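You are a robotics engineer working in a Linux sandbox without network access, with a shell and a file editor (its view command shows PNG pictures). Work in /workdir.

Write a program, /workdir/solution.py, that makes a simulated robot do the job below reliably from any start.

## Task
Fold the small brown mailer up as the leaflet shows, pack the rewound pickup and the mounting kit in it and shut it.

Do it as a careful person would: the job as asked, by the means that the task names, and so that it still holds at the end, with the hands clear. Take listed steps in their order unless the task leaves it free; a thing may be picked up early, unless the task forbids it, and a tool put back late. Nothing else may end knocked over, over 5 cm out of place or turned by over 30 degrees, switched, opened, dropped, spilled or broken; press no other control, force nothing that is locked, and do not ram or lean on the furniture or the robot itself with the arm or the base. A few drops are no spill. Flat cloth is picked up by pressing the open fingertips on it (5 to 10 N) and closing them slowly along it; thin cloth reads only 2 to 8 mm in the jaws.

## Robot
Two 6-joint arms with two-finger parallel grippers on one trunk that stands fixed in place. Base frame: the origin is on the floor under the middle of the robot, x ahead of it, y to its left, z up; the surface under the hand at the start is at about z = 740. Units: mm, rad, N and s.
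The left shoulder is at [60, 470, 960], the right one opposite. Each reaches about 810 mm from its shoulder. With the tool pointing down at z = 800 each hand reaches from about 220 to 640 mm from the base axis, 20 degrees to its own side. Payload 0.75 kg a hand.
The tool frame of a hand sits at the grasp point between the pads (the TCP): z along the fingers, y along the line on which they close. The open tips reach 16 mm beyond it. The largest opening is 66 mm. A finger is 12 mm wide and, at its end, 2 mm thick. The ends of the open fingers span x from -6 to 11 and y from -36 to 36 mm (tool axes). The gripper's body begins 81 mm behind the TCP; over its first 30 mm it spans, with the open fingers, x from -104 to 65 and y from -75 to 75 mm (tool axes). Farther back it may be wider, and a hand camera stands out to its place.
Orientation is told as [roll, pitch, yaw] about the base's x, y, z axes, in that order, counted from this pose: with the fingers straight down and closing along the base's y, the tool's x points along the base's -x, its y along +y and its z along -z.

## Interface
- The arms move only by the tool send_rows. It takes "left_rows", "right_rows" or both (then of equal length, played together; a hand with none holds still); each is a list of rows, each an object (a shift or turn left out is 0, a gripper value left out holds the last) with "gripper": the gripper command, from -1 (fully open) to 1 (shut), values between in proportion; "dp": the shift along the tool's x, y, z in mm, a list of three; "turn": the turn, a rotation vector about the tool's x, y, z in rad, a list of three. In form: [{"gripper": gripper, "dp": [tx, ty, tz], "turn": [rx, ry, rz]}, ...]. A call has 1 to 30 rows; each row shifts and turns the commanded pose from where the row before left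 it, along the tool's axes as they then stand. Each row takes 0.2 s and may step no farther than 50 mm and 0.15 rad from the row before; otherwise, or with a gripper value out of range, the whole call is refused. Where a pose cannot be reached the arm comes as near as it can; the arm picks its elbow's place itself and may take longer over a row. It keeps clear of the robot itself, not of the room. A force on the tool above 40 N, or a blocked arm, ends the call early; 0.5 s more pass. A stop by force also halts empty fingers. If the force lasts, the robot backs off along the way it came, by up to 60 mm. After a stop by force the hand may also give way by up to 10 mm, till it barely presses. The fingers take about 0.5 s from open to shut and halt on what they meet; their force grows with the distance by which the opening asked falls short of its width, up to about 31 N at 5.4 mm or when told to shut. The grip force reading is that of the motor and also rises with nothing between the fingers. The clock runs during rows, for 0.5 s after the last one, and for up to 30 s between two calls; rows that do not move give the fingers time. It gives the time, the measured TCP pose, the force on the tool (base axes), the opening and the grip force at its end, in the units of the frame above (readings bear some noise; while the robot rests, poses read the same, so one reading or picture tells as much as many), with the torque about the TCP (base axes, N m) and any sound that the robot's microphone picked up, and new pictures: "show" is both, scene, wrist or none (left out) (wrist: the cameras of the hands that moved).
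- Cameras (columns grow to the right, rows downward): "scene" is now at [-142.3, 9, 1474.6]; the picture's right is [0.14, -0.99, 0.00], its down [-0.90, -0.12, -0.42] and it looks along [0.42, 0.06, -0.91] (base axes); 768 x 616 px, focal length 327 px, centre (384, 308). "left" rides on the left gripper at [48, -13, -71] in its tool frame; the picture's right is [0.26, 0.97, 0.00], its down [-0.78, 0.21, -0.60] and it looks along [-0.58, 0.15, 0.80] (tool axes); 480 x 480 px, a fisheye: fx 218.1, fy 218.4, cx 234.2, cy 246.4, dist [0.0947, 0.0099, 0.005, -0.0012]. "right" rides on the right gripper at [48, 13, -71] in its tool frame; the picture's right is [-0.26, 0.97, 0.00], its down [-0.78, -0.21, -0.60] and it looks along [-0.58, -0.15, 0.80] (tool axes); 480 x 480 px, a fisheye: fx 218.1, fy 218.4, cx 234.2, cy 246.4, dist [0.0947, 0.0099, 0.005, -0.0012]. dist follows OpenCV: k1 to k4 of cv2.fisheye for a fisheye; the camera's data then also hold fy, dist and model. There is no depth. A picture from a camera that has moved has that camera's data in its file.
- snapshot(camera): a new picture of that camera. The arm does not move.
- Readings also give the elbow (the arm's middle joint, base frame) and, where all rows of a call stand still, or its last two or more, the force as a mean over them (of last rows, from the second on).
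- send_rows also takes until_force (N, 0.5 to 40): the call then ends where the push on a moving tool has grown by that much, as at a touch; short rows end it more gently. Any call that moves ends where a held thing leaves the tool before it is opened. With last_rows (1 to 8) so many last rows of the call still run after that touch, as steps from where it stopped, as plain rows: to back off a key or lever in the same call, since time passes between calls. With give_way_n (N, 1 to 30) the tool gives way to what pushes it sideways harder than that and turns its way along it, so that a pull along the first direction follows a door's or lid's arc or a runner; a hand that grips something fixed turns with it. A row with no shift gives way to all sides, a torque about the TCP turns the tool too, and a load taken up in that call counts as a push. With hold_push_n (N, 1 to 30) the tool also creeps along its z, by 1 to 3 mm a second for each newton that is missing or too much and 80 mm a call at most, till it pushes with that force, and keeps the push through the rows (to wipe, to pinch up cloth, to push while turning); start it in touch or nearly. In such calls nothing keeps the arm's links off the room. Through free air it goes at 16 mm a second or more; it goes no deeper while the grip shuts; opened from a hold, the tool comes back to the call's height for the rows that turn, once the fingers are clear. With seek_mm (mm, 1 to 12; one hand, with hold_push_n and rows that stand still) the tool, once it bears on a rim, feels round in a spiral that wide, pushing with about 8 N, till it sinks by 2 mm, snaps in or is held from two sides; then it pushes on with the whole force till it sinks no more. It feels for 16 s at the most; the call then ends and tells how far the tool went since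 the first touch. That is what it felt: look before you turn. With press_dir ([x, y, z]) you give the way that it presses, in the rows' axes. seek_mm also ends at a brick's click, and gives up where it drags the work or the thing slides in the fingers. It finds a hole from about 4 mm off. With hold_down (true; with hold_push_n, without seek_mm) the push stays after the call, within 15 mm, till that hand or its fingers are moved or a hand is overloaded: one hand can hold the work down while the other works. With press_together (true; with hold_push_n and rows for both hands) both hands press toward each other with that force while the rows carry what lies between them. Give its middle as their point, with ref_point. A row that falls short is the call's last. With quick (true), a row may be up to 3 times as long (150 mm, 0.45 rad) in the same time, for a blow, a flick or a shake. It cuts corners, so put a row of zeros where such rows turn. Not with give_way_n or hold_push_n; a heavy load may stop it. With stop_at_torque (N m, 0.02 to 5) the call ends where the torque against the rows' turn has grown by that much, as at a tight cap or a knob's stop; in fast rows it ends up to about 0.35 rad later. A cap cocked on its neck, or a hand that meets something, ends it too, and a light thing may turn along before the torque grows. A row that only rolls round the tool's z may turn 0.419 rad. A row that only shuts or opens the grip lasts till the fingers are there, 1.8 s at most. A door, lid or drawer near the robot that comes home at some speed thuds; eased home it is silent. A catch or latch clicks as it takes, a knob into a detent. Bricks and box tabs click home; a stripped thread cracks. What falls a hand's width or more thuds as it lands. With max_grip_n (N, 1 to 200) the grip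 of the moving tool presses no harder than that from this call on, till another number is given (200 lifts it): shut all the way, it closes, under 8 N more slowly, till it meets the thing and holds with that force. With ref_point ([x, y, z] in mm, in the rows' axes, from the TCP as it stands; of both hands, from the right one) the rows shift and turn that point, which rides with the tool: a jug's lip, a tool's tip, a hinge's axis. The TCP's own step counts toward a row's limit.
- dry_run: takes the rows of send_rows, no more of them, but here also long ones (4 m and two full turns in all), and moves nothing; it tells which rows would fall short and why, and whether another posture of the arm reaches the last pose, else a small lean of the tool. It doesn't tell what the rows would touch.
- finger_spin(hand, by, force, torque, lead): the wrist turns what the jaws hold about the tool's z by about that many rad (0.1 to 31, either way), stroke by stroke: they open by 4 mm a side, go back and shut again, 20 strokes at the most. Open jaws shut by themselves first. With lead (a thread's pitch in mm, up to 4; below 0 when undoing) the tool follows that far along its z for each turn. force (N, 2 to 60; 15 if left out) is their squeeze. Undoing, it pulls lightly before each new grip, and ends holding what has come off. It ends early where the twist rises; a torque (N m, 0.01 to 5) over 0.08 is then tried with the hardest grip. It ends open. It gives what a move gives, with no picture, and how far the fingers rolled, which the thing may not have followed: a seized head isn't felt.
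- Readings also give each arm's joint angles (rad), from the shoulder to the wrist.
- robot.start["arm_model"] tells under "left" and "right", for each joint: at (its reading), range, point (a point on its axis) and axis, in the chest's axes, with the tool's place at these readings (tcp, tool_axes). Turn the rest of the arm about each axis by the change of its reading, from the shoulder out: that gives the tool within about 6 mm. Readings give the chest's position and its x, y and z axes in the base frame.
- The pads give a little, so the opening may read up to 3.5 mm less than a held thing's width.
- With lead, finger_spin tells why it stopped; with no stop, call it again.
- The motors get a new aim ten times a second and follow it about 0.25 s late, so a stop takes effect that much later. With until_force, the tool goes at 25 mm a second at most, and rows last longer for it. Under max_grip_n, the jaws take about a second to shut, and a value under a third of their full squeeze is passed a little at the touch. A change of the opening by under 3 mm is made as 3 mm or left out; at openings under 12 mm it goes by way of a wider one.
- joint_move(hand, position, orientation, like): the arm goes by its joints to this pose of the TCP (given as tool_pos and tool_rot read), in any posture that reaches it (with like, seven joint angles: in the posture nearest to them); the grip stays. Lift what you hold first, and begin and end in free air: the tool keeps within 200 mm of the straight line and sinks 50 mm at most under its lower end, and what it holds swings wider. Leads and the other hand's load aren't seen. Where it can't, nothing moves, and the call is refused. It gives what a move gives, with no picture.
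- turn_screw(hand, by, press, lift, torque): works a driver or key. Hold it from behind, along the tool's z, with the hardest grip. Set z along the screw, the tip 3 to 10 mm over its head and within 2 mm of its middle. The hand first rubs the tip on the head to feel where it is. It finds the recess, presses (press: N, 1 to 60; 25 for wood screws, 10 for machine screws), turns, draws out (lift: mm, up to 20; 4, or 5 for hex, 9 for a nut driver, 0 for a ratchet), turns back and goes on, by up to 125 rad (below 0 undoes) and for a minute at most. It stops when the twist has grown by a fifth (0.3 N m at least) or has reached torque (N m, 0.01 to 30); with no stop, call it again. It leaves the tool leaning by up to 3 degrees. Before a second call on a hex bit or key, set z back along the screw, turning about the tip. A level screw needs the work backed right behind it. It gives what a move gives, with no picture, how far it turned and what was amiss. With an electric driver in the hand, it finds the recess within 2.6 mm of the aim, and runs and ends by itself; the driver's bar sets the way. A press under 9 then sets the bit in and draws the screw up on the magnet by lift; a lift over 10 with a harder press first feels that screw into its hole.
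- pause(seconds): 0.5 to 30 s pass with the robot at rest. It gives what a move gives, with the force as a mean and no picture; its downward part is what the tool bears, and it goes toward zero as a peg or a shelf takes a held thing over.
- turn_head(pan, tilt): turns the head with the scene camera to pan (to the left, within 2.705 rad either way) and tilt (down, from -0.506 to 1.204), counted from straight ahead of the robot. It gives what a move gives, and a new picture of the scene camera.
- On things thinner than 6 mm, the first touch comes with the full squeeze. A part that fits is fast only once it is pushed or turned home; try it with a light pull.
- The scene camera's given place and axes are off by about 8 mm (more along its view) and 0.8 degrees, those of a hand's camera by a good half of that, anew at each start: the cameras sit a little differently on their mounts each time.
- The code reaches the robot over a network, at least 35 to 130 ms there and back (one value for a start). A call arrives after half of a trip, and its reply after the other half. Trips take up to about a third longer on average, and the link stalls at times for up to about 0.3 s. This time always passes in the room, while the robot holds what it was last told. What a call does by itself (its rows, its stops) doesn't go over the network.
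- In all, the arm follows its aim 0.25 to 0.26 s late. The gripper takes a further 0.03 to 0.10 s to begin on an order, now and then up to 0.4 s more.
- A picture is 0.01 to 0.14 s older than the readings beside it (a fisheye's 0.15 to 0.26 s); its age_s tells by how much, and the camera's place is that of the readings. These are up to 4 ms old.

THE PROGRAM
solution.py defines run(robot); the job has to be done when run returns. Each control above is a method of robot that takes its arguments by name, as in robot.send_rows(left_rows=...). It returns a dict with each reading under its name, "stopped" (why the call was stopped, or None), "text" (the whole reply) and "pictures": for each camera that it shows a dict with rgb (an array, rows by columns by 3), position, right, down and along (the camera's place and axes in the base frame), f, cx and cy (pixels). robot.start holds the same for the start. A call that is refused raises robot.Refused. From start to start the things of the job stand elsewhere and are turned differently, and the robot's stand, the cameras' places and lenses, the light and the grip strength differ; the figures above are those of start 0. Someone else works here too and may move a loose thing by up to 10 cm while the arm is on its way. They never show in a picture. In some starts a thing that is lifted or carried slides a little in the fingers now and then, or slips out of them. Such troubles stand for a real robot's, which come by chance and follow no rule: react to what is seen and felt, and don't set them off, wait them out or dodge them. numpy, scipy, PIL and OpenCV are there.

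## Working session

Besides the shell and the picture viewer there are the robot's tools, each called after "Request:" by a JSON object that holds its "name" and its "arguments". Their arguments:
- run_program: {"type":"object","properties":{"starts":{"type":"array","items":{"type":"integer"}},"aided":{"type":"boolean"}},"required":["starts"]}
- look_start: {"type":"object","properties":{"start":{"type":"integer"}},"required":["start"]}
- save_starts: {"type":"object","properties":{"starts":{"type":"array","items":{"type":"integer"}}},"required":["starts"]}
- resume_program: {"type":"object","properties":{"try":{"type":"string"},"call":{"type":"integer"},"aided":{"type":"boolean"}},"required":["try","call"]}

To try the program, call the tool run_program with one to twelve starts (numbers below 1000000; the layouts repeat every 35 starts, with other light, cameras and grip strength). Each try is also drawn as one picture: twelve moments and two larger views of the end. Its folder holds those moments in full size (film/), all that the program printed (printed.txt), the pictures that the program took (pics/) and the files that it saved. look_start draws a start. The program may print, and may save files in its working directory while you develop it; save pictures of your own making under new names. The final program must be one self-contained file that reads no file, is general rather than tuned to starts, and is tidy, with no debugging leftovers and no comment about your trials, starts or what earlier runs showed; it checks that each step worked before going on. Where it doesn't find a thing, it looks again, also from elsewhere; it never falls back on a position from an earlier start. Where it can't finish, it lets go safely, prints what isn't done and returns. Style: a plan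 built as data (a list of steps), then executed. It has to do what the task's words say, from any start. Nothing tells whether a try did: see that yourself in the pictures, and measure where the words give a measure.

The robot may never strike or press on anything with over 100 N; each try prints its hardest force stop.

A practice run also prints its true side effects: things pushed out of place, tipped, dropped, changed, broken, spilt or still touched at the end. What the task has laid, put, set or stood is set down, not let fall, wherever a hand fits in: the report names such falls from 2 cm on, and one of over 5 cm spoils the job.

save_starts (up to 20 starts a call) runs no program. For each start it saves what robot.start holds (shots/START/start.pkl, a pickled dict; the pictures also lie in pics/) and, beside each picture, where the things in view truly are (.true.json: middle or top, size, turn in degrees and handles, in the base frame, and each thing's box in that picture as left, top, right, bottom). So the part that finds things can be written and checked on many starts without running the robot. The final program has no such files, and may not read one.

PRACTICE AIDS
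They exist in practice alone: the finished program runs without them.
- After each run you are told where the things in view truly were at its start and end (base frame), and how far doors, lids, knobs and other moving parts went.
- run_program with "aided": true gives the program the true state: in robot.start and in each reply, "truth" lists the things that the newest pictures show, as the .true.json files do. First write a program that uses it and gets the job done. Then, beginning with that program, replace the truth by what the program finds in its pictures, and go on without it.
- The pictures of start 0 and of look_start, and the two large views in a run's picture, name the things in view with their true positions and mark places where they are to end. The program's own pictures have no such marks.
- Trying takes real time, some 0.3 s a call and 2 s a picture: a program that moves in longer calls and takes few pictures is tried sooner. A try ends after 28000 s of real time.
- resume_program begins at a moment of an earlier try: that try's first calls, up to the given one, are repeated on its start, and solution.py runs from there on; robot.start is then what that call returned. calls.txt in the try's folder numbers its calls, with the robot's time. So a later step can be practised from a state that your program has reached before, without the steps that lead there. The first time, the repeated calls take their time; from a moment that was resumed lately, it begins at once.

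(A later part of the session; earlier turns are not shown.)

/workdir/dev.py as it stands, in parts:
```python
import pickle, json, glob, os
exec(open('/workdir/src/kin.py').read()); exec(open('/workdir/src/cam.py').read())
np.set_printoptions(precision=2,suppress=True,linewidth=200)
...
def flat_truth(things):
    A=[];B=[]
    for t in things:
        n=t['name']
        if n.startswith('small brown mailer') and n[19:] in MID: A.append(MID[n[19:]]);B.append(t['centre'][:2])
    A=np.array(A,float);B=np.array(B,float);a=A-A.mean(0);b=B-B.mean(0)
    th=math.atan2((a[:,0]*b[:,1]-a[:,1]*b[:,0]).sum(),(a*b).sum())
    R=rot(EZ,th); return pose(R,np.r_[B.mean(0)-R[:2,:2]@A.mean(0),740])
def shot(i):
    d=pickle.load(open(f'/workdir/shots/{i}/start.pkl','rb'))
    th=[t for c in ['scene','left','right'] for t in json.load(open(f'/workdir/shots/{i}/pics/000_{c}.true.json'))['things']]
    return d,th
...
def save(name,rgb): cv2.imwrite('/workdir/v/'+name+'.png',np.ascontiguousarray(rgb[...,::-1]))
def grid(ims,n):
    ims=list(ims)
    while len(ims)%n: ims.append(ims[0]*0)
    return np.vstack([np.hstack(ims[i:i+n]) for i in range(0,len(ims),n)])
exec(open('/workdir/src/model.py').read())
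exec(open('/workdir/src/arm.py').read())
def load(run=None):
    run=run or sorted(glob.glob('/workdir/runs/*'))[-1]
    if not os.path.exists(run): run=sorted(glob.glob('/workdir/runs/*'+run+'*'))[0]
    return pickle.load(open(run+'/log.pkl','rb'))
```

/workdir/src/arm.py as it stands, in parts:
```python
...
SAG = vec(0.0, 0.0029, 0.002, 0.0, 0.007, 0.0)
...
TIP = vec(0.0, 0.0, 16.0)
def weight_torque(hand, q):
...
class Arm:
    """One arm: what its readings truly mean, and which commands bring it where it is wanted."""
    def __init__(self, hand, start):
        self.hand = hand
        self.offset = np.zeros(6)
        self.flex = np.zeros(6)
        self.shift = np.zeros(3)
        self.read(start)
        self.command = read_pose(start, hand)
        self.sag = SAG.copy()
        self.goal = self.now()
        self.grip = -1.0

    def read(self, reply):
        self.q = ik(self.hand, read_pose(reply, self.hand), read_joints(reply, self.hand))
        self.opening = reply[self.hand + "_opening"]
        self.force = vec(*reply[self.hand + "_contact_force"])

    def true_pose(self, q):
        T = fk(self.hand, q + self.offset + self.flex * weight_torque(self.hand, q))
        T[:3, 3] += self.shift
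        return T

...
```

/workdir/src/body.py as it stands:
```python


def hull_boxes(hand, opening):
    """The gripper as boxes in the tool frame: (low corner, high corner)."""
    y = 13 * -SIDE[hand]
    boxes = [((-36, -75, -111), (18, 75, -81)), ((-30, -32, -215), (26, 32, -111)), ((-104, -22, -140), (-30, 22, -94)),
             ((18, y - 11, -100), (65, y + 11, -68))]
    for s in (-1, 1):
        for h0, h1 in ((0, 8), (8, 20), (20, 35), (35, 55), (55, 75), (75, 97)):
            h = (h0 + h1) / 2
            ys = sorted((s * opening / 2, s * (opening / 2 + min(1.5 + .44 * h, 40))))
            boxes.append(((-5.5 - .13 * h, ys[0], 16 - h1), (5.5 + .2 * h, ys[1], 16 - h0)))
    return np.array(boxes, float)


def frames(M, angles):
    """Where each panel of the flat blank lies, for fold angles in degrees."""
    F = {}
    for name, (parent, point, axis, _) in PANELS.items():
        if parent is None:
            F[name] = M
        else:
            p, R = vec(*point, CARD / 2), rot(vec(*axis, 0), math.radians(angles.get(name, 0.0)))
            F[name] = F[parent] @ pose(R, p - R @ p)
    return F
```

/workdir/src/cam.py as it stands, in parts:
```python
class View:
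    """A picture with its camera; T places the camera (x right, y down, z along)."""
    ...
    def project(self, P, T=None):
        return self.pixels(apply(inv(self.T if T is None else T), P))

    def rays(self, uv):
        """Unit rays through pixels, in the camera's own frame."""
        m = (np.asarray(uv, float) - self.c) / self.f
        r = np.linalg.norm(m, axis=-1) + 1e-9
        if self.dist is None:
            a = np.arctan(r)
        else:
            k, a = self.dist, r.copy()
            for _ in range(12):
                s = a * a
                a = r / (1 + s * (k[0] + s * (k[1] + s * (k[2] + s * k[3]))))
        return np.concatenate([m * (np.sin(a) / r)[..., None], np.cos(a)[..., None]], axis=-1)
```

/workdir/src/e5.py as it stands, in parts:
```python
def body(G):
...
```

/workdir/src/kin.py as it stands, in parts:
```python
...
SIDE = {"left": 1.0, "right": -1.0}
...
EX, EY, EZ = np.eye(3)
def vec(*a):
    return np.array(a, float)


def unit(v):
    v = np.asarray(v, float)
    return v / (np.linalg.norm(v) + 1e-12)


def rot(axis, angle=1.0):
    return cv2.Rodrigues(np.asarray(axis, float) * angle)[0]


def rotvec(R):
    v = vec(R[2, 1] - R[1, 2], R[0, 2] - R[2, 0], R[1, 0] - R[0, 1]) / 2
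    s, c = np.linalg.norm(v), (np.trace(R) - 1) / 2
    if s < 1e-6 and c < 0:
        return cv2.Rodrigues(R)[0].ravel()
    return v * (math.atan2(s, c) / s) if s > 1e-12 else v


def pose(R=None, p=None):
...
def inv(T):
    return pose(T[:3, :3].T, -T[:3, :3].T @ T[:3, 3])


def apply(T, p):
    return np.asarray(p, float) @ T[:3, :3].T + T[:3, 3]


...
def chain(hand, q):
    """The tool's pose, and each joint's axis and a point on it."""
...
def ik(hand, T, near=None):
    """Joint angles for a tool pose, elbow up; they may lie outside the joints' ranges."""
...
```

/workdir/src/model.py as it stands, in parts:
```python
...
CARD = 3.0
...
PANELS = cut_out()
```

Request:
{"name": "run_program", "arguments": {"starts": [7,18,22,14], "aided": true}}

```text
start 7: the program ran to its end; ended at 164 s after 154 calls; force stops 0; side effects: none; picture: runs/055_start7/film.png
truly, at the start (base frame, mm): small brown mailer middle [302.0, 68.0, 741.0], turned -88.0 degrees; rewound pickup middle [410.0, -174.0, 756.0], turned 130.0 degrees; small brown mailer inside top [306.0, 68.0, 743.0], turned -88.0 degrees; mounting kit middle [347.0, -226.0, 756.0], turned 130.0 degrees; small brown mailer back wall middle [383.0, 71.0, 741.0], turned to -0.0 degrees (shut 90.0, open 0.0); small brown mailer left back ear middle [378.0, 173.0, 741.0], turned to 0.0 degrees (shut 90.0, open 0.0); small brown mailer left outer wall middle [298.0, 181.0, 741.0], turned to -0.0 degrees (shut 90.0, open 0.0); small brown mailer front wall middle [222.0, 65.0, 741.0], turned to 0.0 degrees (shut 90.0, open 0.0); small brown mailer left wall top middle [297.0, 214.0, 741.0], turned to -0.0 degrees (shut 90.0, open 0.0); small brown mailer left front ear middle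 [219.0, 168.0, 741.0], turned to -0.0 degrees (shut 90.0, open 0.0); small brown mailer lid middle [463.0, 74.0, 741.0], turned to -0.0 degrees (shut 90.0, open 0.0); small brown mailer right back ear middle [385.0, -31.0, 741.0], turned to 0.0 degrees (shut 90.0, open 0.0); small brown mailer left lid wing middle [459.0, 167.0, 741.0], turned to 0.0 degrees (shut 90.0, open 0.0); small brown mailer left inner wall middle [296.0, 246.0, 741.0], turned to -0.0 degrees (shut 90.0, open 0.0); small brown mailer right outer wall middle [306.0, -45.0, 741.0], turned to -0.0 degrees (shut 90.0, open 0.0); small brown mailer right front ear middle [226.0, -37.0, 741.0], turned to -0.0 degrees (shut 90.0, open 0.0)
truly, at the end (base frame, mm): small brown mailer middle [302.0, 68.0, 741.0], turned -88.0 degrees; rewound pickup middle [410.0, -174.0, 756.0], turned 130.0 degrees; small brown mailer inside top [306.0, 68.0, 743.0], turned -88.0 degrees; mounting kit middle [347.0, -226.0, 756.0], turned 130.0 degrees; small brown mailer left inner wall middle [296.0, 246.0, 741.0], turned to -0.0 degrees (shut 90.0, open 0.0); small brown mailer left wall top middle [297.0, 214.0, 741.0], turned to -0.0 degrees (shut 90.0, open 0.0); order board middle [376.0, -202.0, 744.0], turned 130.0 degrees; small brown mailer left outer wall middle [298.0, 181.0, 741.0], turned to -0.0 degrees (shut 90.0, open 0.0); small brown mailer left back ear middle [378.0, 173.0, 741.0], turned to 0.0 degrees (shut 90.0, open 0.0); small brown mailer left front ear middle [219.0, 168.0, 741.0], turned to -0.0 degrees (shut 90.0, open 0.0); small brown mailer left lid wing middle [459.0, 167.0, 741.0], turned to 0.0 degrees (shut 90.0, open 0.0); small brown mailer right inner wall middle [309.0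, -109.0, 741.0], turned to -0.0 degrees (shut 90.0, open 0.0); small brown mailer right wall top middle [308.0, -78.0, 741.0], turned to -0.0 degrees (shut 90.0, open 0.0); small brown mailer back wall middle [383.0, 71.0, 741.0], turned to -0.0 degrees (shut 90.0, open 0.0); small brown mailer front wall middle [222.0, 65.0, 741.0], turned to 0.0 degrees (shut 90.0, open 0.0); small brown mailer right outer wall middle [306.0, -45.0, 741.0], turned to -0.0 degrees (shut 90.0, open 0.0)
truly, parts that move: small brown mailer back wall turns from 90 (shut) to 0 (open) degrees: -0 at the start, -0 to -0 on the way, -0 at the end; small brown mailer left back ear turns from 90 (shut) to 0 (open) degrees: 0 at the start, 0 to 0 on the way, 0 at the end; small brown mailer left outer wall turns from 90 (shut) to 0 (open) degrees: -0 at the start, -0 to -0 on the way, -0 at the end; small brown mailer front wall turns from 90 (shut) to 0 (open) degrees: 0 at the start, 0 to 0 on the way, 0 at the end; small brown mailer left wall top turns from 90 (shut) to 0 (open) degrees: -0 at the start, -0 to -0 on the way, -0 at the end; small brown mailer left front ear turns from 90 (shut) to 0 (open) degrees: -0 at the start, -0 to -0 on the way, -0 at the end; small brown mailer lid turns from 90 (shut) to 0 (open) degrees: -0 at the start, -0 to -0 on the way, -0 at the end; small brown mailer right back ear turns from 90 (shut) to 0 (open) degrees: 0 at the start, 0 to 0 on the way, 0 at the end

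start 18: the program ran to its end; ended at 148 s after 152 calls; force stops 0; side effects: none; picture: runs/055_start18/film.png
truly, at the start (base frame, mm): small brown mailer middle [394.0, 104.0, 741.0], turned -119.0 degrees; rewound pickup middle [429.0, -170.0, 756.0], turned -83.0 degrees; small brown mailer inside top [398.0, 102.0, 743.0], turned -119.0 degrees; mounting kit middle [510.0, -159.0, 756.0], turned -83.0 degrees; small brown mailer right inner wall middle [309.0, -52.0, 741.0], turned to -0.0 degrees (shut 90.0, open 0.0); small brown mailer right wall top middle [324.0, -24.0, 741.0], turned to -0.0 degrees (shut 90.0, open 0.0); small brown mailer front wall middle [323.0, 143.0, 741.0], turned to 0.0 degrees (shut 90.0, open 0.0); small brown mailer right back ear middle [415.0, -24.0, 741.0], turned to 0.0 degrees (shut 90.0, open 0.0); small brown mailer right outer wall middle [340.0, 5.0, 741.0], turned to -0.0 degrees (shut 90.0, open 0.0); small brown mailer right front ear middle [275.0, 52.0, 741.0], turned to -0.0 degrees (shut 90.0, open 0.0); order board middle [473.0, -164.0, 744.0], turned -83.0 degrees; small brown mailer left front ear middle [373.0, 232.0, 741.0], turned to -0.0 degrees (shut 90.0, open 0.0); small brown mailer right lid wing middle [490.0, -55.0, 741.0], turned to 0.0 degrees (shut 90.0, open 0.0); small brown mailer back wall middle [465.0, 65.0, 741.0], turned to -0.0 degrees (shut 90.0, open 0.0); small brown mailer left outer wall middle [448.0, 203.0, 741.0], turned to -0.0 degrees (shut 90.0, open 0.0); small brown mailer left wall top middle [464.0, 232.0, 741.0], turned to -0.0 degrees (shut 90.0, open 0.0)
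truly, at the end (base frame, mm): small brown mailer middle [394.0, 104.0, 741.0], turned -119.0 degrees; rewound pickup middle [429.0, -170.0, 756.0], turned -83.0 degrees; small brown mailer inside top [398.0, 102.0, 743.0], turned -119.0 degrees; mounting kit middle [510.0, -159.0, 756.0], turned -83.0 degrees; small brown mailer left front ear middle [373.0, 232.0, 741.0], turned to -0.0 degrees (shut 90.0, open 0.0); small brown mailer left inner wall middle [479.0, 260.0, 741.0], turned to -0.0 degrees (shut 90.0, open 0.0); small brown mailer left wall top middle [464.0, 232.0, 741.0], turned to -0.0 degrees (shut 90.0, open 0.0); small brown mailer left outer wall middle [448.0, 203.0, 741.0], turned to -0.0 degrees (shut 90.0, open 0.0); small brown mailer front wall middle [323.0, 143.0, 741.0], turned to 0.0 degrees (shut 90.0, open 0.0); order board middle [473.0, -164.0, 744.0], turned -83.0 degrees; small brown mailer left back ear middle [513.0, 156.0, 741.0], turned to 0.0 degrees (shut 90.0, open 0.0); small brown mailer right inner wall middle [309.0, -52.0, 741.0], turned to -0.0 degrees (shut 90.0, open 0.0); small brown mailer right front ear middle [275.0, 52.0, 741.0], turned to -0.0 degrees (shut 90.0, open 0.0); small brown mailer back wall middle [465.0, 65.0, 741.0], turned to -0.0 degrees (shut 90.0, open 0.0); small brown mailer right wall top middle [324.0, -24.0, 741.0], turned to -0.0 degrees (shut 90.0, open 0.0); small brown mailer right back ear middle [415.0, -24.0, 741.0], turned to 0.0 degrees (shut 90.0, open 0.0)
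truly, parts that move: small brown mailer right inner wall turns from 90 (shut) to 0 (open) degrees: -0 at the start, -0 to -0 on the way, -0 at the end; small brown mailer right wall top turns from 90 (shut) to 0 (open) degrees: -0 at the start, -0 to -0 on the way, -0 at the end; small brown mailer front wall turns from 90 (shut) to 0 (open) degrees: 0 at the start, 0 to 0 on the way, 0 at the end; small brown mailer right back ear turns from 90 (shut) to 0 (open) degrees: 0 at the start, 0 to 0 on the way, 0 at the end; small brown mailer right outer wall turns from 90 (shut) to 0 (open) degrees: -0 at the start, -0 to -0 on the way, -0 at the end; small brown mailer right front ear turns from 90 (shut) to 0 (open) degrees: -0 at the start, -0 to -0 on the way, -0 at the end; small brown mailer left front ear turns from 90 (shut) to 0 (open) degrees: -0 at the start, -0 to -0 on the way, -0 at the end; small brown mailer right lid wing turns from 90 (shut) to 0 (open) degrees: 0 at the start, 0 to 0 on the way, 0 at the end

start 22: the program ran to its end; ended at 166 s after 153 calls; force stops 0; side effects: none; picture: runs/055_start22/film.png
truly, at the start (base frame, mm): small brown mailer middle [374.0, 113.0, 741.0], turned -72.0 degrees; rewound pickup middle [366.0, -168.0, 756.0], turned 143.0 degrees; small brown mailer inside top [377.0, 115.0, 743.0], turned -72.0 degrees; mounting kit middle [317.0, -233.0, 756.0], turned 143.0 degrees; order board middle [340.0, -203.0, 744.0], turned 143.0 degrees; small brown mailer front wall middle [297.0, 88.0, 741.0], turned to 0.0 degrees (shut 90.0, open 0.0); small brown mailer right front ear middle [330.0, -9.0, 741.0], turned to -0.0 degrees (shut 90.0, open 0.0); small brown mailer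 right outer wall middle [409.0, 6.0, 741.0], turned to -0.0 degrees (shut 90.0, open 0.0); small brown mailer left front ear middle [266.0, 186.0, 741.0], turned to -0.0 degrees (shut 90.0, open 0.0); small brown mailer back wall middle [451.0, 139.0, 741.0], turned to -0.0 degrees (shut 90.0, open 0.0); small brown mailer right inner wall middle [429.0, -56.0, 741.0], turned to -0.0 degrees (shut 90.0, open 0.0); small brown mailer left outer wall middle [338.0, 221.0, 741.0], turned to -0.0 degrees (shut 90.0, open 0.0); small brown mailer right wall top middle [419.0, -25.0, 741.0], turned to -0.0 degrees (shut 90.0, open 0.0); small brown mailer right back ear middle [481.0, 41.0, 741.0], turned to 0.0 degrees (shut 90.0, open 0.0); small brown mailer left wall top middle [328.0, 252.0, 741.0], turned to -0.0 degrees (shut 90.0, open 0.0); small brown mailer left back ear middle [417.0, 235.0, 741.0], turned to 0.0 degrees (shut 90.0, open 0.0)
truly, at the end (base frame, mm): small brown mailer middle [374.0, 113.0, 741.0], turned -72.0 degrees; rewound pickup middle [366.0, -168.0, 756.0], turned 143.0 degrees; small brown mailer inside top [377.0, 115.0, 743.0], turned -72.0 degrees; mounting kit middle [317.0, -233.0, 756.0], turned 143.0 degrees; small brown mailer left inner wall middle [318.0, 282.0, 741.0], turned to -0.0 degrees (shut 90.0, open 0.0); small brown mailer left wall top middle [328.0, 252.0, 741.0], turned to -0.0 degrees (shut 90.0, open 0.0); small brown mailer left outer wall middle [338.0, 221.0, 741.0], turned to -0.0 degrees (shut 90.0, open 0.0); order board middle [340.0, -203.0, 744.0], turned 143.0 degrees; small brown mailer left back ear middle [417.0, 235.0, 741.0], turned to 0.0 degrees (shut 90.0, open 0.0); small brown mailer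 left front ear middle [266.0, 186.0, 741.0], turned to -0.0 degrees (shut 90.0, open 0.0); small brown mailer left lid wing middle [497.0, 252.0, 741.0], turned to 0.0 degrees (shut 90.0, open 0.0); small brown mailer back wall middle [451.0, 139.0, 741.0], turned to -0.0 degrees (shut 90.0, open 0.0); small brown mailer front wall middle [297.0, 88.0, 741.0], turned to 0.0 degrees (shut 90.0, open 0.0); small brown mailer lid middle [526.0, 163.0, 741.0], turned to -0.0 degrees (shut 90.0, open 0.0); small brown mailer right inner wall middle [429.0, -56.0, 741.0], turned to -0.0 degrees (shut 90.0, open 0.0); small brown mailer tuck flap middle [598.0, 187.0, 741.0], turned to -0.0 degrees (shut 90.0, open 0.0)
truly, parts that move: small brown mailer front wall turns from 90 (shut) to 0 (open) degrees: 0 at the start, 0 to 0 on the way, 0 at the end; small brown mailer right front ear turns from 90 (shut) to 0 (open) degrees: -0 at the start, -0 to -0 on the way, -0 at the end; small brown mailer right outer wall turns from 90 (shut) to 0 (open) degrees: -0 at the start, -0 to -0 on the way, -0 at the end; small brown mailer left front ear turns from 90 (shut) to 0 (open) degrees: -0 at the start, -0 to -0 on the way, -0 at the end; small brown mailer back wall turns from 90 (shut) to 0 (open) degrees: -0 at the start, -0 to -0 on the way, -0 at the end; small brown mailer right inner wall turns from 90 (shut) to 0 (open) degrees: -0 at the start, -0 to -0 on the way, -0 at the end; small brown mailer left outer wall turns from 90 (shut) to 0 (open) degrees: -0 at the start, -0 to -0 on the way, -0 at the end; small brown mailer right wall top turns from 90 (shut) to 0 (open) degrees: -0 at the start, -0 to -0 on the way, -0 at the end

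start 14: the program ran to its end; ended at 147 s after 152 calls; force stops 0; side effects: none; picture: runs/055_start14/film.png
truly, at the start (base frame, mm): small brown mailer middle [342.0, 125.0, 741.0], turned -77.0 degrees; rewound pickup middle [375.0, -221.0, 756.0], turned 44.0 degrees; small brown mailer inside top [346.0, 126.0, 743.0], turned -77.0 degrees; mounting kit middle [318.0, -162.0, 756.0], turned 44.0 degrees; small brown mailer front wall middle [263.0, 107.0, 741.0], turned to 0.0 degrees (shut 90.0, open 0.0); small brown mailer back wall middle [421.0, 144.0, 741.0], turned to -0.0 degrees (shut 90.0, open 0.0); small brown mailer right outer wall middle [368.0, 15.0, 741.0], turned to -0.0 degrees (shut 90.0, open 0.0); small brown mailer left outer wall middle [316.0, 235.0, 741.0], turned to -0.0 degrees (shut 90.0, open 0.0); small brown mailer right front ear middle [288.0, 7.0, 741.0], turned to -0.0 degrees (shut 90.0, open 0.0); small brown mailer left front ear middle [241.0, 207.0, 741.0], turned to -0.0 degrees (shut 90.0, open 0.0); small brown mailer right back ear middle [443.0, 44.0, 741.0], turned to 0.0 degrees (shut 90.0, open 0.0); small brown mailer left back ear middle [396.0, 243.0, 741.0], turned to 0.0 degrees (shut 90.0, open 0.0); small brown mailer right wall top middle [375.0, -17.0, 741.0], turned to -0.0 degrees (shut 90.0, open 0.0); small brown mailer left wall top middle [309.0, 267.0, 741.0], turned to -0.0 degrees (shut 90.0, open 0.0); small brown mailer lid middle [498.0, 162.0, 741.0], turned to -0.0 degrees (shut 90.0, open 0.0); small brown mailer right inner wall middle [382.0, -48.0, 741.0], turned to -0.0 degrees (shut 90.0, open 0.0)
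truly, at the end (base frame, mm): small brown mailer middle [342.0, 125.0, 741.0], turned -77.0 degrees; rewound pickup middle [375.0, -221.0, 756.0], turned 44.0 degrees; small brown mailer inside top [346.0, 126.0, 743.0], turned -77.0 degrees; mounting kit middle [318.0, -162.0, 756.0], turned 44.0 degrees; small brown mailer left inner wall middle [302.0, 298.0, 741.0], turned to -0.0 degrees (shut 90.0, open 0.0); small brown mailer left wall top middle [309.0, 267.0, 741.0], turned to -0.0 degrees (shut 90.0, open 0.0); small brown mailer left outer wall middle [316.0, 235.0, 741.0], turned to -0.0 degrees (shut 90.0, open 0.0); small brown mailer left back ear middle [396.0, 243.0, 741.0], turned to 0.0 degrees (shut 90.0, open 0.0); order board middle [345.0, -189.0, 744.0], turned 44.0 degrees; small brown mailer left front ear middle [241.0, 207.0, 741.0], turned to -0.0 degrees (shut 90.0, open 0.0); small brown mailer left lid wing middle [477.0, 253.0, 741.0], turned to 0.0 degrees (shut 90.0, open 0.0); small brown mailer back wall middle [421.0, 144.0, 741.0], turned to -0.0 degrees (shut 90.0, open 0.0); small brown mailer lid middle [498.0, 162.0, 741.0], turned to -0.0 degrees (shut 90.0, open 0.0); small brown mailer front wall middle [263.0, 107.0, 741.0], turned to 0.0 degrees (shut 90.0, open 0.0); red band t-shirt middle [627.0, -373.0, 777.0], its own corners (two of the hem, then the upper outer ends) [[686.0, -347.0, 741.0], [636.0, -394.0, 741.0], [522.0, -361.0, 745.0], [601.0, -332.0, 741.0]], the middle of its top edge [615.0, -359.0, 816.0], 16% lying open; small brown mailer right inner wall middle [382.0, -48.0, 741.0], turned to -0.0 degrees (shut 90.0, open 0.0)
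truly, parts that move: small brown mailer front wall turns from 90 (shut) to 0 (open) degrees: 0 at the start, 0 to 0 on the way, 0 at the end; small brown mailer back wall turns from 90 (shut) to 0 (open) degrees: -0 at the start, -0 to -0 on the way, -0 at the end; small brown mailer right outer wall turns from 90 (shut) to 0 (open) degrees: -0 at the start, -0 to -0 on the way, -0 at the end; small brown mailer left outer wall turns from 90 (shut) to 0 (open) degrees: -0 at the start, -0 to -0 on the way, -0 at the end; small brown mailer right front ear turns from 90 (shut) to 0 (open) degrees: -0 at the start, -0 to -0 on the way, -0 at the end; small brown mailer left front ear turns from 90 (shut) to 0 (open) degrees: -0 at the start, -0 to -0 on the way, -0 at the end; small brown mailer right back ear turns from 90 (shut) to 0 (open) degrees: 0 at the start, 0 to 0 on the way, 0 at the end; small brown mailer left back ear turns from 90 (shut) to 0 (open) degrees: 0 at the start, 0 to 0 on the way, 0 at the end
```

```bash
cd /workdir; cat > src/track.py <<'E'


NAMES = list(PANELS)
MAP_CORNER = vec(-220.0, -130.0)


def survey_blank():
    """A map of the panels (1 mm), and for points along their outlines: panel, place, outward normal, crease."""
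    labels, rows = np.full((420, 440), 255, np.uint8), []
    for k, (_, _, _, outline) in enumerate(PANELS.values()):
        cv2.fillPoly(labels, [np.int32(np.round((np.array(outline) - MAP_CORNER) * 16))], k, shift=4)
    for k, (_, _, _, outline) in enumerate(PANELS.values()):
        corners = np.c_[outline, np.full(len(outline), CARD / 2)]
        for a, b in zip(corners, np.roll(corners, -1, 0)):
            normal, count = np.cross(unit(b - a), EZ), max(1, round(np.linalg.norm(b - a) / 6))
            for t in (np.arange(count) + 0.5) / count:
                p = a + (b - a) * t
                column, row = np.int32(np.round((p + normal * 1.5)[:2] - MAP_CORNER))
                rows.append((k, p, normal, labels[row, column] not in (k, 255)))
    return (labels, *map(np.array, zip(*rows)))


LABELS, RIM_PANEL, RIM_POINT, RIM_NORMAL, RIM_CREASE = survey_blank()


def lineage(name):
    return [name] + lineage(PANELS[name][0]) if name else []


CARRIES = np.array([[hinge in lineage(name) for hinge in NAMES] for name in NAMES], float)


def panel_depths(F, eye, points):
    """Where the ray from the eye through each point meets each panel: 1 is at the point, inf is nowhere."""
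    back = np.linalg.inv(F)
    start = back[:, :3, :3] @ eye + back[:, :3, 3]
    way = (points - eye) @ back[:, :3, :3].transpose(0, 2, 1)
    t = (CARD / 2 - start[:, 2:]) / (way[..., 2] + 1e-9)
    cell = np.clip(start[:, None, :2] + t[..., None] * way[..., :2] - MAP_CORNER + 0.5, 0, 419).astype(int)
    return np.where((LABELS[cell[..., 1], cell[..., 0]] == np.arange(len(F))[:, None]) & (t > 0), t, np.inf)


def behind_boxes(boxes, eye, points):
    with np.errstate(divide="ignore", invalid="ignore"):
        t = (boxes[:, :, None] - eye) / (points - eye)
    enter, leave = t.min(1).max(-1), t.max(1).min(-1)
    return ((enter < leave) & (enter > 0) & (enter < 1)).any(0)


class Shot(View):
    """A picture as brightness, redness and brownness, with the grippers that may stand in it."""

    def __init__(self, name, pic, arms):
        View.__init__(self, pic)
        log = np.log(cv2.GaussianBlur(self.rgb.astype(np.float32), (0, 0), 0.7) + 10)
        self.name = name
        self.tones = np.dstack([log[..., 1], log[..., 0] - log[..., 1], log[..., 0] - log[..., 2]])
        self.grippers = [(arm, arm.q.copy(), hull_boxes(arm.hand, arm.opening) + [[-2], [2]]) for arm in arms.values()]
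        if name in arms:
            self.q = ik(name, self.T @ inv(arms[name].mount), arms[name].q)

    def sample(self, uv):
        uv = uv.astype(np.float32)
        return cv2.remap(self.tones, uv[..., 0], uv[..., 1], cv2.INTER_LINEAR)

    def hidden(self, C, points):
        hidden = np.zeros(len(points), bool)
        for arm, q, boxes in self.grippers:
            back = arm.mount @ inv(C) if arm.hand == self.name else inv(arm.true_pose(q))
            hidden |= behind_boxes(boxes, apply(back, C[:3, 3]), apply(back, points))
        return hidden


class Rim:
    """The panels' edges that a shot should show, and how much like an edge the picture is across each."""

    def __init__(self, shot, C, F, reach):
        eye, R = C[:3, 3], F[RIM_PANEL, :3, :3]
        point = np.einsum("nij,nj->ni", R, RIM_POINT) + F[RIM_PANEL, :3, 3]
        out, face = np.einsum("nij,nj->ni", R, RIM_NORMAL), R[..., 2]
        distance = np.linalg.norm(eye - point, axis=1)
        facing = np.sum((eye - point) * face, axis=1) / distance
        inner, outer = (panel_depths(F, eye, point + out * d) for d in (-3, 3))
        own = np.arange(len(F))[:, None] == RIM_PANEL
        inner[own] = outer[own] = np.inf
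        beyond = (outer.min(0) - 1) * distance
        level = np.abs(np.sum(F[outer.argmin(0), :3, 2] * face, axis=1)) > 0.9
        uv = shot.project(point, C)
        seen = (inner.min(0) > 1) & ~(level & (beyond < 8)) & shot.within(uv) & ((point - eye) @ C[:3, 2] > 15)
        seen[seen] = ~shot.hidden(C, point[seen])
        point = (point + face * np.sign(facing)[:, None] * CARD / 2 * ~RIM_CREASE[:, None])[seen]
        self.index, self.point, self.uv = np.flatnonzero(seen), point, shot.project(point, C)
        slope = np.stack([shot.project(point + e, C) - self.uv for e in np.eye(3)], axis=-1)
        along = np.einsum("nij,nj->ni", slope, np.cross(face, out)[seen])
        along /= np.linalg.norm(along, axis=1, keepdims=True) + 1e-9
        across = along[:, ::-1] * (1, -1)
        across *= np.sign(np.einsum("ni,nij,nj->n", across, slope, out[seen]))[:, None]
        self.across, self.slope = across, np.einsum("ni,nij->nj", across, slope)
        self.steps = np.arange(-round(reach * 2), round(reach * 2) + 1) / 2
        self.strength = np.zeros((len(point), len(self.steps)))
        if len(point):
            steps = np.arange(-round(reach * 2) - 6, round(reach * 2) + 7) / 2
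            line = self.uv[:, None] + steps[:, None] * across[:, None]
            tones = np.mean([shot.sample(line + along[:, None] * k) for k in (-1.5, 0, 1.5)], axis=0)
            change, inside, outside = tones[:, 8:-4] - tones[:, 4:-8], tones[:, :-12], tones[:, 12:]
            redder = np.clip(change[..., 1], -0.02, 0.2) * np.isinf(beyond[seen])[:, None]
            machine = (outside[..., 2] < 0.4) & (outside[..., 0] < inside[..., 0])
            self.strength = (np.abs(change[..., 0]) / 0.1 + redder / 0.04) * ((inside[..., 2] > 0.45) & ~machine)

    def nearest_edges(self, spread):
        """For each point the likeliest edge: how many pixels outward it lies, and its strength."""
        peak = self.strength >= cv2.dilate(self.strength, np.ones((1, 5)))
        merit = np.log(np.clip(self.strength * peak, 0.01, 6)) - (self.steps / spread[:, None]) ** 2 / 2
        best, rows = np.clip(merit.argmax(1), 1, len(self.steps) - 2), np.arange(len(spread))
        a, b, c = (self.strength[rows, best + k] for k in (-1, 0, 1))
        return self.steps[best] + np.clip((c - a) / (2 * b - a - c + 1e-6), -1, 1) / 4, b
E
python3 - <<'E'
s=open('/workdir/src/cam.py').read()
if 'def within' not in s:
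    s=s.replace('''    def rays(self''','''    def within(self, uv):
        size = vec(*self.rgb.shape[1::-1])
        inside = ((uv > 5) & (uv < size - 6)).all(-1)
        return inside if self.dist is None else inside & (np.linalg.norm(uv - self.c, axis=-1) < 250)

    def rays(self''')
    open('/workdir/src/cam.py','w').write(s)
s=open('/workdir/src/arm.py').read()
if 'self.mount' not in s:
    s=s.replace('''        self.sag = SAG.copy()
''','''        self.sag = SAG.copy()
        self.mount = inv(self.command) @ View(start["pictures"][hand]).T
''')
    open('/workdir/src/arm.py','w').write(s)
E
cat >> dev.py <<'E'
exec(open('/workdir/src/body.py').read())
exec(open('/workdir/src/track.py').read())
E
cat > /tmp/f1.py <<'E'
exec(open('/workdir/dev.py').read())
import time
def camfit(shot,C,F,sched=(24,16,10,6,4,3,2,2,2)):
    for w in sched:
        r=Rim(shot,C,F,w*1.5+1)
        if len(r.point)<20: return None
        off,st=r.nearest_edges(np.full(len(r.point),w))
        J=-np.c_[r.slope,np.cross(r.point-C[:3,3],r.slope)*.01]
        sc=np.linalg.norm(r.slope,axis=1);x=np.zeros(6)
        for it in range(6):
            e=off-J@x;W=(st>1)/(1+(e/np.maximum(w/(1+it),.5+.4*sc))**2)**2/(.5+(.7*sc)**2)
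            H=J.T@(J*W[:,None])
            x=np.linalg.solve(H+np.eye(6)*.02,J.T@(W*off))
        C=pose(rot(x[3:]*.01)@C[:3,:3],C[:3,3]+x[:3])
    inl=(st>1)&(np.abs(e)<.7+.7*sc)
    return C,inl.sum(),len(inl),H,r,off,st
out={}
for n in (7,18,22,14):
    L=load('runs/055_start%d'%n);d0,_=shot(n);arms={h:Arm(h,d0) for h in SIDE}
    M=flat_truth([t for d in L for t in d.get('truth') or []]);F=np.array(list(frames(M,{}).values()));out[n]=[]
    rng=np.random.default_rng(0);t0=time.time()
    for d in L:
        for c,p in d.get('pics',{}).items():
            for h in SIDE: arms[h].q=d['q'][h];arms[h].opening=d['open'][h]
            s=Shot(c,p,arms);best=None
            for k in range(6 if c!='scene' else 1):
                C=s.T
                if k: 
                    w=apply(s.T@inv(arms[c].mount),(0,0,-200));R=rot(rng.normal(size=3)*.04);C=pose(R,w-R@w+rng.normal(size=3)*6)@C
                f=camfit(s,C,F) if c!='scene' else camfit(s,C,F,(6,4,3,2,2))
                if f and (best is None or f[1]>best[1]): best=f
                if best and best[1]>.7*best[2]: break
            if best: out[n].append(dict(hand=c,C=best[0],n=best[1],m=best[2],H=best[3],q=getattr(s,'q',None),mount=arms[c].mount if c in arms else None,M=M,pic=p,rim=best[4],off=best[5],st=best[6],open=d['open']))
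    print(n,time.time()-t0,' '.join('%d/%d'%(f['n'],f['m']) for f in out[n]))
def draw(f,S=1):
    im=cv2.resize(f['pic']['rgb'],None,fx=S,fy=S).copy();r=f['rim']
    for u,a,o,s in zip(r.uv,r.across,f['off'],f['st']): cv2.circle(im,tuple(np.int32((u+.5)*S)),1,(0,255,0) if s>1 and abs(o)<1.5 else (255,0,255),-1)
    return im
save('a',grid([draw(f) for f in out[18][2:74:8]],3))
for o in out.values():
    for f in o:
        r=f.pop('rim');f.update(index=r.index,slope=r.slope,point=r.point);f.pop('pic')
pickle.dump(out,open('fits2.pkl','wb'))
E
python3 /tmp/f1.py
```

```text
7 4.288405418395996 211/265 212/268 114/125 165/196 151/178 193/205 190/202 160/169 178/200 184/194 118/125 191/199 185/208 123/132 68/206 127/153 123/158 124/127 144/153 72/86 184/200 139/154 86/102 59/136 157/169 114/122 136/141 133/151 141/146 87/160 165/179 162/177 141/168 163/200 184/212 85/209 184/198 140/165 148/154 217/220 137/145 138/140 122/136 130/164 138/151 173/183 139/141 162/180 114/130 123/125 191/202 202/206 91/99 121/137 164/216 160/163 222/248 220/246 133/148 182/210 124/156 98/102 102/104 102/106 158/184 184/186 128/129 86/87 190/217 145/174 106/115 99/168 180/218 131/176 214/268
18 3.135077476501465 246/254 263/268 92/97 119/123 136/137 161/161 178/184 155/156 199/205 152/164 158/167 116/123 135/136 128/132 212/221 181/188 135/140 115/115 128/130 130/134 82/87 180/188 90/97 102/105 104/106 153/153 190/191 149/158 114/115 101/121 124/137 169/194 178/198 110/135 118/118 210/214 210/213 180/187 121/129 205/216 133/146 119/127 169/189 169/185 172/186 146/173 107/135 137/163 198/232 88/110 209/233 164/189 133/150 183/219 167/198 157/184 160/177 162/166 114/136 151/176 94/115 113/122 213/234 131/183 128/161 182/200 173/194 131/136 163/182 170/173 127/132 139/169 121/159 112/155 258/268
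22 3.5859062671661377 262/265 264/268 93/98 99/100 122/136 195/202 192/203 107/117 156/164 146/154 92/109 85/88 133/140 117/128 183/195 111/119 141/146 159/167 168/184 108/114 114/115 144/150 78/81 68/115 96/104 109/111 116/131 125/135 116/122 147/151 194/205 190/192 200/207 123/124 108/124 171/178 150/154 137/152 124/127 239/252 126/134 216/226 196/216 140/150 182/200 156/178 104/119 212/232 168/171 148/172 141/177 121/134 146/150 177/199 190/230 145/215 151/212 212/224 117/135 93/150 199/242 104/108 141/156 162/169 156/162 198/212 125/132 126/139 159/170 159/190 178/196 168/229 179/204 125/140 263/268
14 3.3352062702178955 243/256 253/268 83/96 130/155 134/142 168/197 150/156 122/123 143/159 147/153 90/94 129/154 162/173 103/114 157/168 170/179 133/137 88/95 145/154 125/125 146/169 182/193 128/134 147/147 90/109 54/74 132/142 110/113 150/155 189/195 223/234 91/92 116/117 147/148 120/129 155/170 167/177 97/104 141/147 128/134 141/165 202/223 186/198 156/180 150/161 190/206 146/163 173/185 156/181 107/111 188/200 183/217 137/145 187/232 145/158 131/132 121/148 118/161 197/225 180/213 191/260 105/134 128/177 205/221 124/181 173/191 191/201 172/188 143/165 127/139 189/190 180/218 211/232 146/175 253/268
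```

View /workdir/v/a.png

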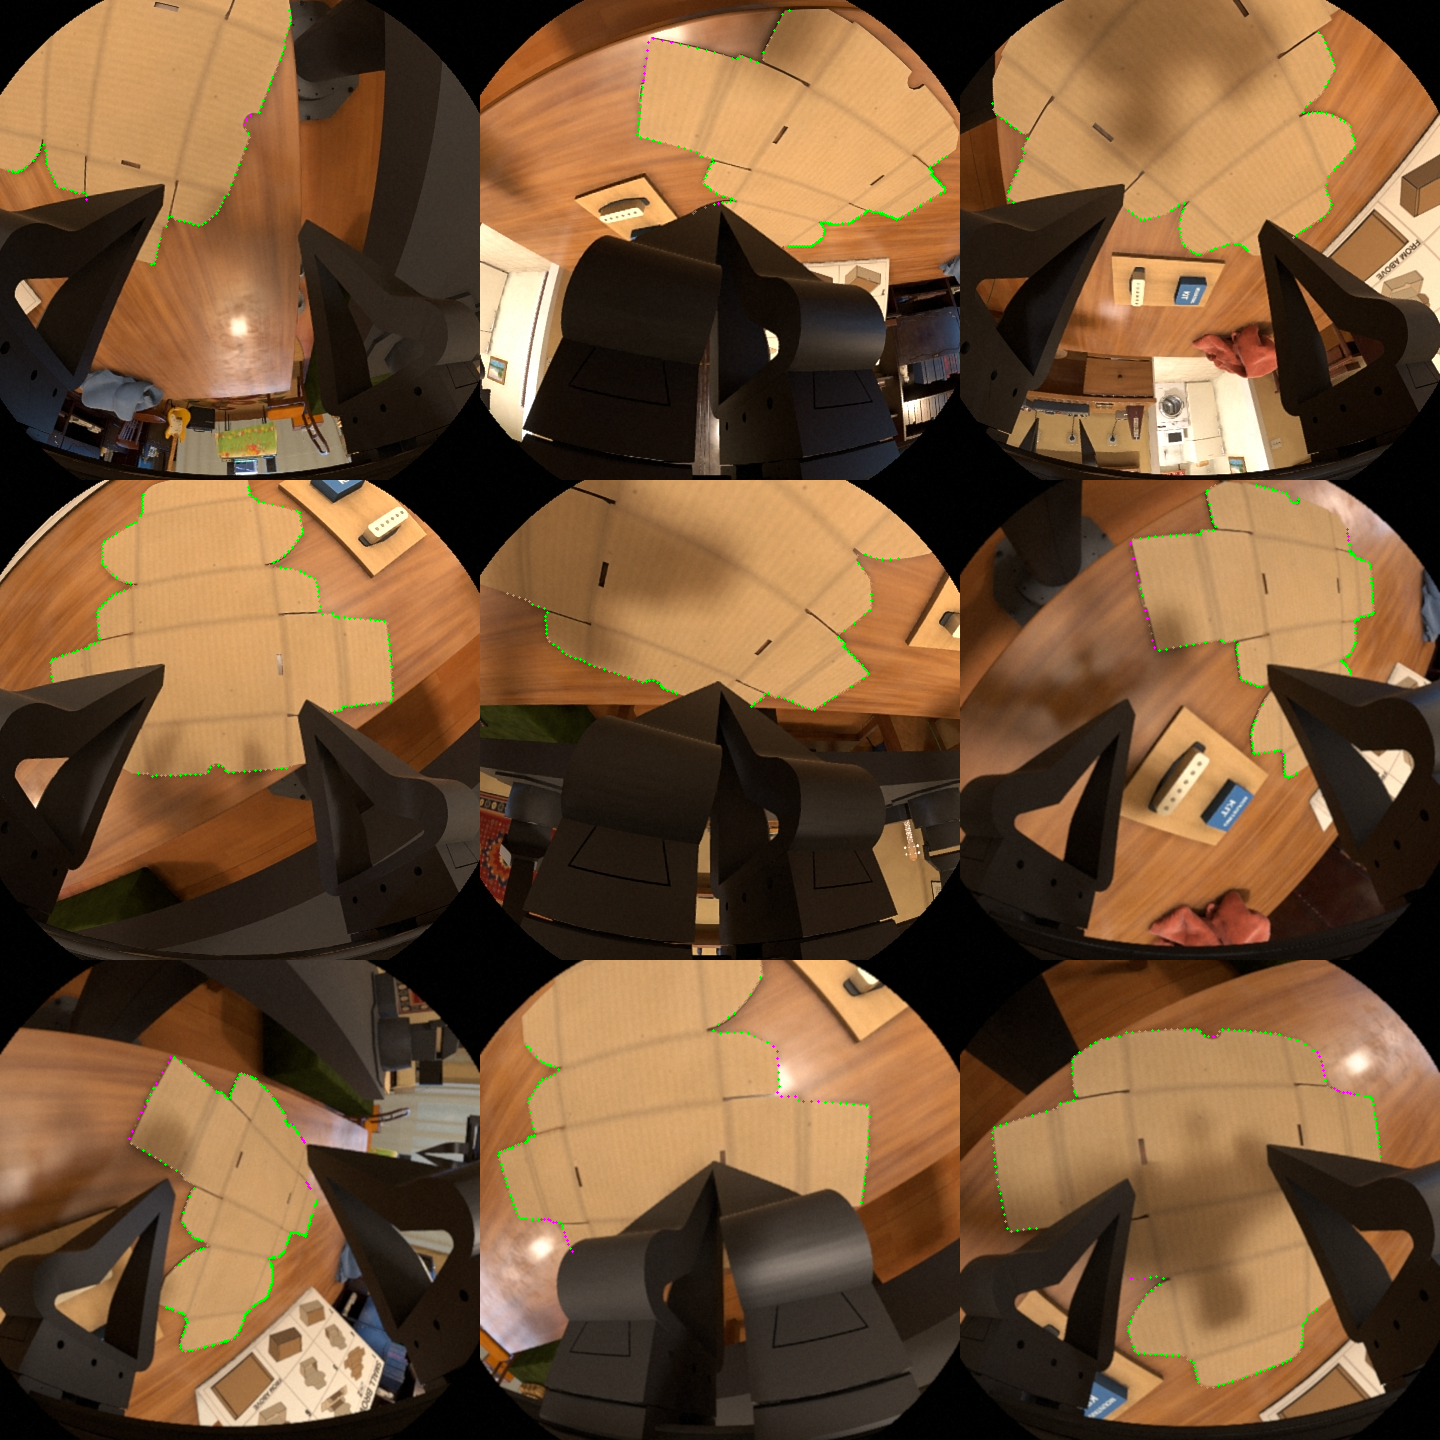

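```bash
cd /workdir; cat > /tmp/f2.py <<'E'
exec(open('/workdir/dev.py').read())
from scipy.optimize import least_squares
out=pickle.load(open('fits2.pkl','rb'))
def gfk(h,q,tilt,dl):
    # POE with perturbed axes
    T,ax,pt=chain(h,q);D=np.eye(4)
    for j in range(6):
        Rj=np.linalg.svd(ax[j][None])[2] if 0 else None
    return T
def frames_of(h,q):
    R1=rot(EZ,q[0]);R2=R1@rot(EY,q[1]);R3=R1@rot(EY,q[1]+q[2]);R4=R3@rot(EZ,q[3]);R5=R4@rot(EY,q[4])
    return [np.eye(3),R1,R2,R3,R4,R5]
GROUPS={'off':(6,4),'mount':(6,[4,4,6,.7,.7,.7]),'shift':(3,6),'flex':(6,1),'gain':(6,1),'play':(6,.5),'sin':(12,1),'len':(15,1.5),'tilt':(18,.6)}
def model(f,p):
    h,q=f['hand'],f['q'];g=f['g']
    qq=q+.01*(p['off']+p['flex']*g+p['gain']*(q-vec(0,0,1.5,0,1,0))+p['play']*np.tanh(g/.05)+p['sin'][:6]*np.sin(q)+p['sin'][6:]*np.cos(q))
    T,ax,pt=chain(h,qq);Rs=frames_of(h,qq);T=T.copy()
    for j in range(5,-1,-1):
        if p['tilt'].any():
            R=rot(Rs[j]@p['tilt'][3*j:3*j+3]*.01);T=pose(R,pt[j]-R@pt[j])@T
        if j: T[:3,3]+=Rs[j]@p['len'][3*j-3:3*j]
    T[:3,3]+=p['shift']
    return T@f['mount']@pose(rot(p['mount'][3:]*.01),p['mount'][:3])
def twist(f,C): return np.r_[f['C'][:3,3]-C[:3,3],rotvec(f['C'][:3,:3]@C[:3,:3].T)*100]
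def unpack(x,use):
    p={k:np.zeros(n) for k,(n,s) in GROUPS.items()};i=0
    for k in use: n,s=GROUPS[k];p[k]=x[i:i+n]*np.array(s);i+=n
    return p
def fit(F,use):
    n=sum(GROUPS[k][0] for k in use);x=np.zeros(n);w=np.ones(len(F))
    for it in range(4):
        r=lambda x:np.array([f['L']@twist(f,model(f,unpack(x,use))) for f in F])
        r0=r(x);J=np.stack([(r(x+e*1e-3)-r0)*1e3 for e in np.eye(n)],-1)
        for k in range(4):
            A=(J*w[:,None,None]).reshape(-1,n);b=(r0*w[:,None]).ravel()
            dx=-np.linalg.solve(A.T@A+np.eye(n),A.T@b+x)
            w=1/np.sqrt(1+((r0+J@dx)**2).sum(1)/10)
        x=x+dx
    H=A.T@A+np.eye(n);loo=[]
    for i,f in enumerate(F):
        Ji=J[i]*w[i];ri=r(x)[i] if 0 else (r0+J@dx)[i]
        loo.append(np.linalg.solve(np.eye(6)-Ji@np.linalg.solve(H,Ji.T),ri))
    return x,np.array([np.linalg.solve(f['L'],l) for f,l in zip(F,loo)])
if __name__=='__main__':
  sets={}
  for n,o in out.items():
    for h in SIDE:
        F=[f for f in o if f['hand']==h and f['n']>.72*f['m'] and np.sqrt(np.diag(np.linalg.inv(f['H']))).max()<1.3]
        for f in F:
            f['g']=weight_torque(h,f['q']);f['L']=np.linalg.cholesky(np.linalg.inv(np.linalg.inv(f['H'])*2+np.diag([.5,.5,.5,.2,.2,.2])**2)).T
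        sets[n,h]=F
  print([len(F) for F in sets.values()])
  base=['off','mount','shift']
  for extra in ([],['flex'],['gain'],['sin'],['play'],['len'],['tilt'],['flex','gain'],['flex','tilt'],['flex','len'],['flex','play'],['flex','sin'],['flex','gain','play','len','tilt','sin']):
    res=[]
    for k,F in sets.items():
        x,t=fit(F,base+extra)
        tip=np.array([d[:3]+np.cross(d[3:]*.01,apply(f['C']@inv(f['mount']),TIP)-f['C'][:3,3]) for f,d in zip(F,t)])
        res.append((np.median(np.linalg.norm(tip,axis=1)),np.median(np.linalg.norm(t[:,3:],axis=1))*.57))
        if extra in(['flex'],) : print('     ',k,{a:b.round(1) for a,b in unpack(x,base+extra).items() if b.any()})
    print(extra,np.array(res).T.round(2).tolist(),np.mean(res,0))
E
python3 /tmp/f2.py | sed 's/array//g'
```

```text
[28, 33, 30, 33, 24, 31, 29, 35]
[] [[5.25, 2.7, 5.29, 3.66, 2.75, 1.84, 2.8, 3.74], [1.6, 0.75, 1.41, 1.06, 0.6, 0.94, 0.94, 1.1]] [3.5  1.05]
      (7, 'left') {'off': ([-0.1, -3.3,  0.7, -3.3, -6.1,  3.9]), 'mount': ([ 0.5,  3.2,  1.9, -0.6, -0.2,  0. ]), 'shift': ([-5.1,  0.3, -1.2]), 'flex': ([0. , 0.1, 0.3, 2. , 0.5, 0. ])}
      (7, 'right') {'off': ([ 0.4, -1.3, -1.9, -1.8, -1.2,  2.7]), 'mount': ([ 2.2,  0.5,  6. , -0.8,  0.5,  0.4]), 'shift': ([-1.5,  6.1, -3.3]), 'flex': ([ 0. , -0. ,  0.9,  1.9,  0.5,  0. ])}
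      (18, 'left') {'off': ([-0.9, -2.4, -0.7,  2.6,  1.6, -1.6]), 'mount': ([ 1. ,  0.1,  2.8, -0.9,  0.1, -0. ]), 'shift': ([ 4.4, -3.6, -2.5]), 'flex': ([0. , 0.1, 0.5, 3.1, 1.1, 0. ])}
      (18, 'right') {'off': ([ 0.2, -0.3, -1.7, -0.2,  3.1, -2.5]), 'mount': ([-2.3,  1.7, -1.4, -0.3,  0.4,  0.3]), 'shift': ([10.3,  4.9, -2.1]), 'flex': ([ 0. , -0.1,  0.8,  1.4,  0.8,  0. ])}
      (22, 'left') {'off': ([-1.1, -0.2, -1.8,  3.7, -2.3, -5.3]), 'mount': ([-0.2,  2.4, 10.5,  0.4,  0.5,  0.2]), 'shift': ([-3. , -2.6,  1.7]), 'flex': ([ 0. , -0. ,  0.8,  0.7,  1. ,  0. ])}
      (22, 'right') {'off': ([-0. , -0.3, -2.6, -0.3,  0.2, -0.1]), 'mount': ([ 2.3,  1.9,  6.1, -0.5, -0.2, -0.2]), 'shift': ([-0.2,  3.6, -3.1]), 'flex': ([ 0. , -0. ,  0.8,  0.6,  0.2,  0. ])}
      (14, 'left') {'off': ([-1.4, -1.7, -1.5,  4.1,  4.7, -4.8]), 'mount': ([-3. , -2. ,  3.8, -0.8,  0.1, -0. ]), 'shift': ([ 6.2, -1.8, -4.7]), 'flex': ([0. , 0.1, 0.4, 2.8, 1.4, 0. ])}
      (14, 'right') {'off': ([ 0.3,  0.1, -2.2, -1.7, -0.7,  3.8]), 'mount': ([ 1.1, -2.7, -5.9, -0.7, -0.3, -0.1]), 'shift': ([-3.7,  3.8, -2.6]), 'flex': ([ 0. , -0. ,  0.6,  0.8,  1.2,  0. ])}
['flex'] [[4.83, 2.62, 4.96, 3.38, 2.66, 1.92, 2.73, 3.53], [1.51, 0.71, 1.51, 1.11, 0.56, 0.83, 0.86, 1.08]] [3.33 1.02]
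['gain'] [[4.45, 2.42, 3.73, 3.39, 1.82, 2.14, 2.07, 3.09], [1.34, 0.66, 1.1, 1.15, 0.57, 0.83, 0.75, 1.1]] [2.89 0.94]
['sin'] [[4.36, 2.38, 3.85, 3.35, 1.77, 2.19, 2.44, 3.29], [1.36, 0.61, 1.18, 1.12, 0.59, 0.83, 0.86, 1.05]] [2.95 0.95]
['play'] [[5.44, 2.91, 4.04, 3.57, 2.43, 1.9, 2.84, 3.42], [1.44, 0.7, 1.16, 1.0, 0.53, 0.95, 0.79, 1.18]] [3.32 0.97]
['len'] [[5.01, 2.34, 4.57, 3.49, 2.0, 2.14, 2.49, 3.3], [1.59, 0.76, 1.43, 1.09, 0.54, 0.88, 0.94, 1.13]] [3.17 1.05]
['tilt'] [[4.9, 3.02, 5.14, 3.7, 2.48, 1.92, 2.57, 3.76], [1.5, 0.64, 1.39, 1.1, 0.57, 0.97, 0.87, 1.16]] [3.44 1.03]
['flex', 'gain'] [[4.49, 2.27, 3.6, 3.22, 1.68, 2.34, 2.27, 3.24], [1.35, 0.58, 1.1, 1.1, 0.56, 0.84, 0.74, 1.11]] [2.89 0.92]
['flex', 'tilt'] [[4.22, 2.8, 4.83, 3.43, 2.36, 2.19, 2.67, 3.49], [1.45, 0.61, 1.44, 1.05, 0.58, 0.86, 0.8, 1.06]] [3.25 0.98]
['flex', 'len'] [[4.76, 2.32, 4.85, 3.45, 1.94, 2.08, 2.44, 3.63], [1.43, 0.66, 1.49, 1.11, 0.55, 0.86, 0.81, 1.08]] [3.18 1.  ]
['flex', 'play'] [[4.87, 2.65, 4.85, 3.25, 2.36, 1.95, 3.0, 3.39], [1.47, 0.71, 1.25, 1.03, 0.51, 0.83, 0.82, 1.07]] [3.29 0.96]
['flex', 'sin'] [[4.42, 2.4, 3.85, 3.15, 1.83, 2.51, 2.3, 3.42], [1.36, 0.56, 1.14, 1.11, 0.61, 0.83, 0.83, 1.13]] [2.99 0.95]
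['flex', 'gain', 'play', 'len', 'tilt', 'sin'] [[4.07, 2.16, 4.15, 2.93, 1.96, 2.35, 2.38, 3.67], [1.21, 0.56, 1.01, 1.13, 0.56, 0.79, 0.84, 1.08]] [2.96 0.9 ]
```

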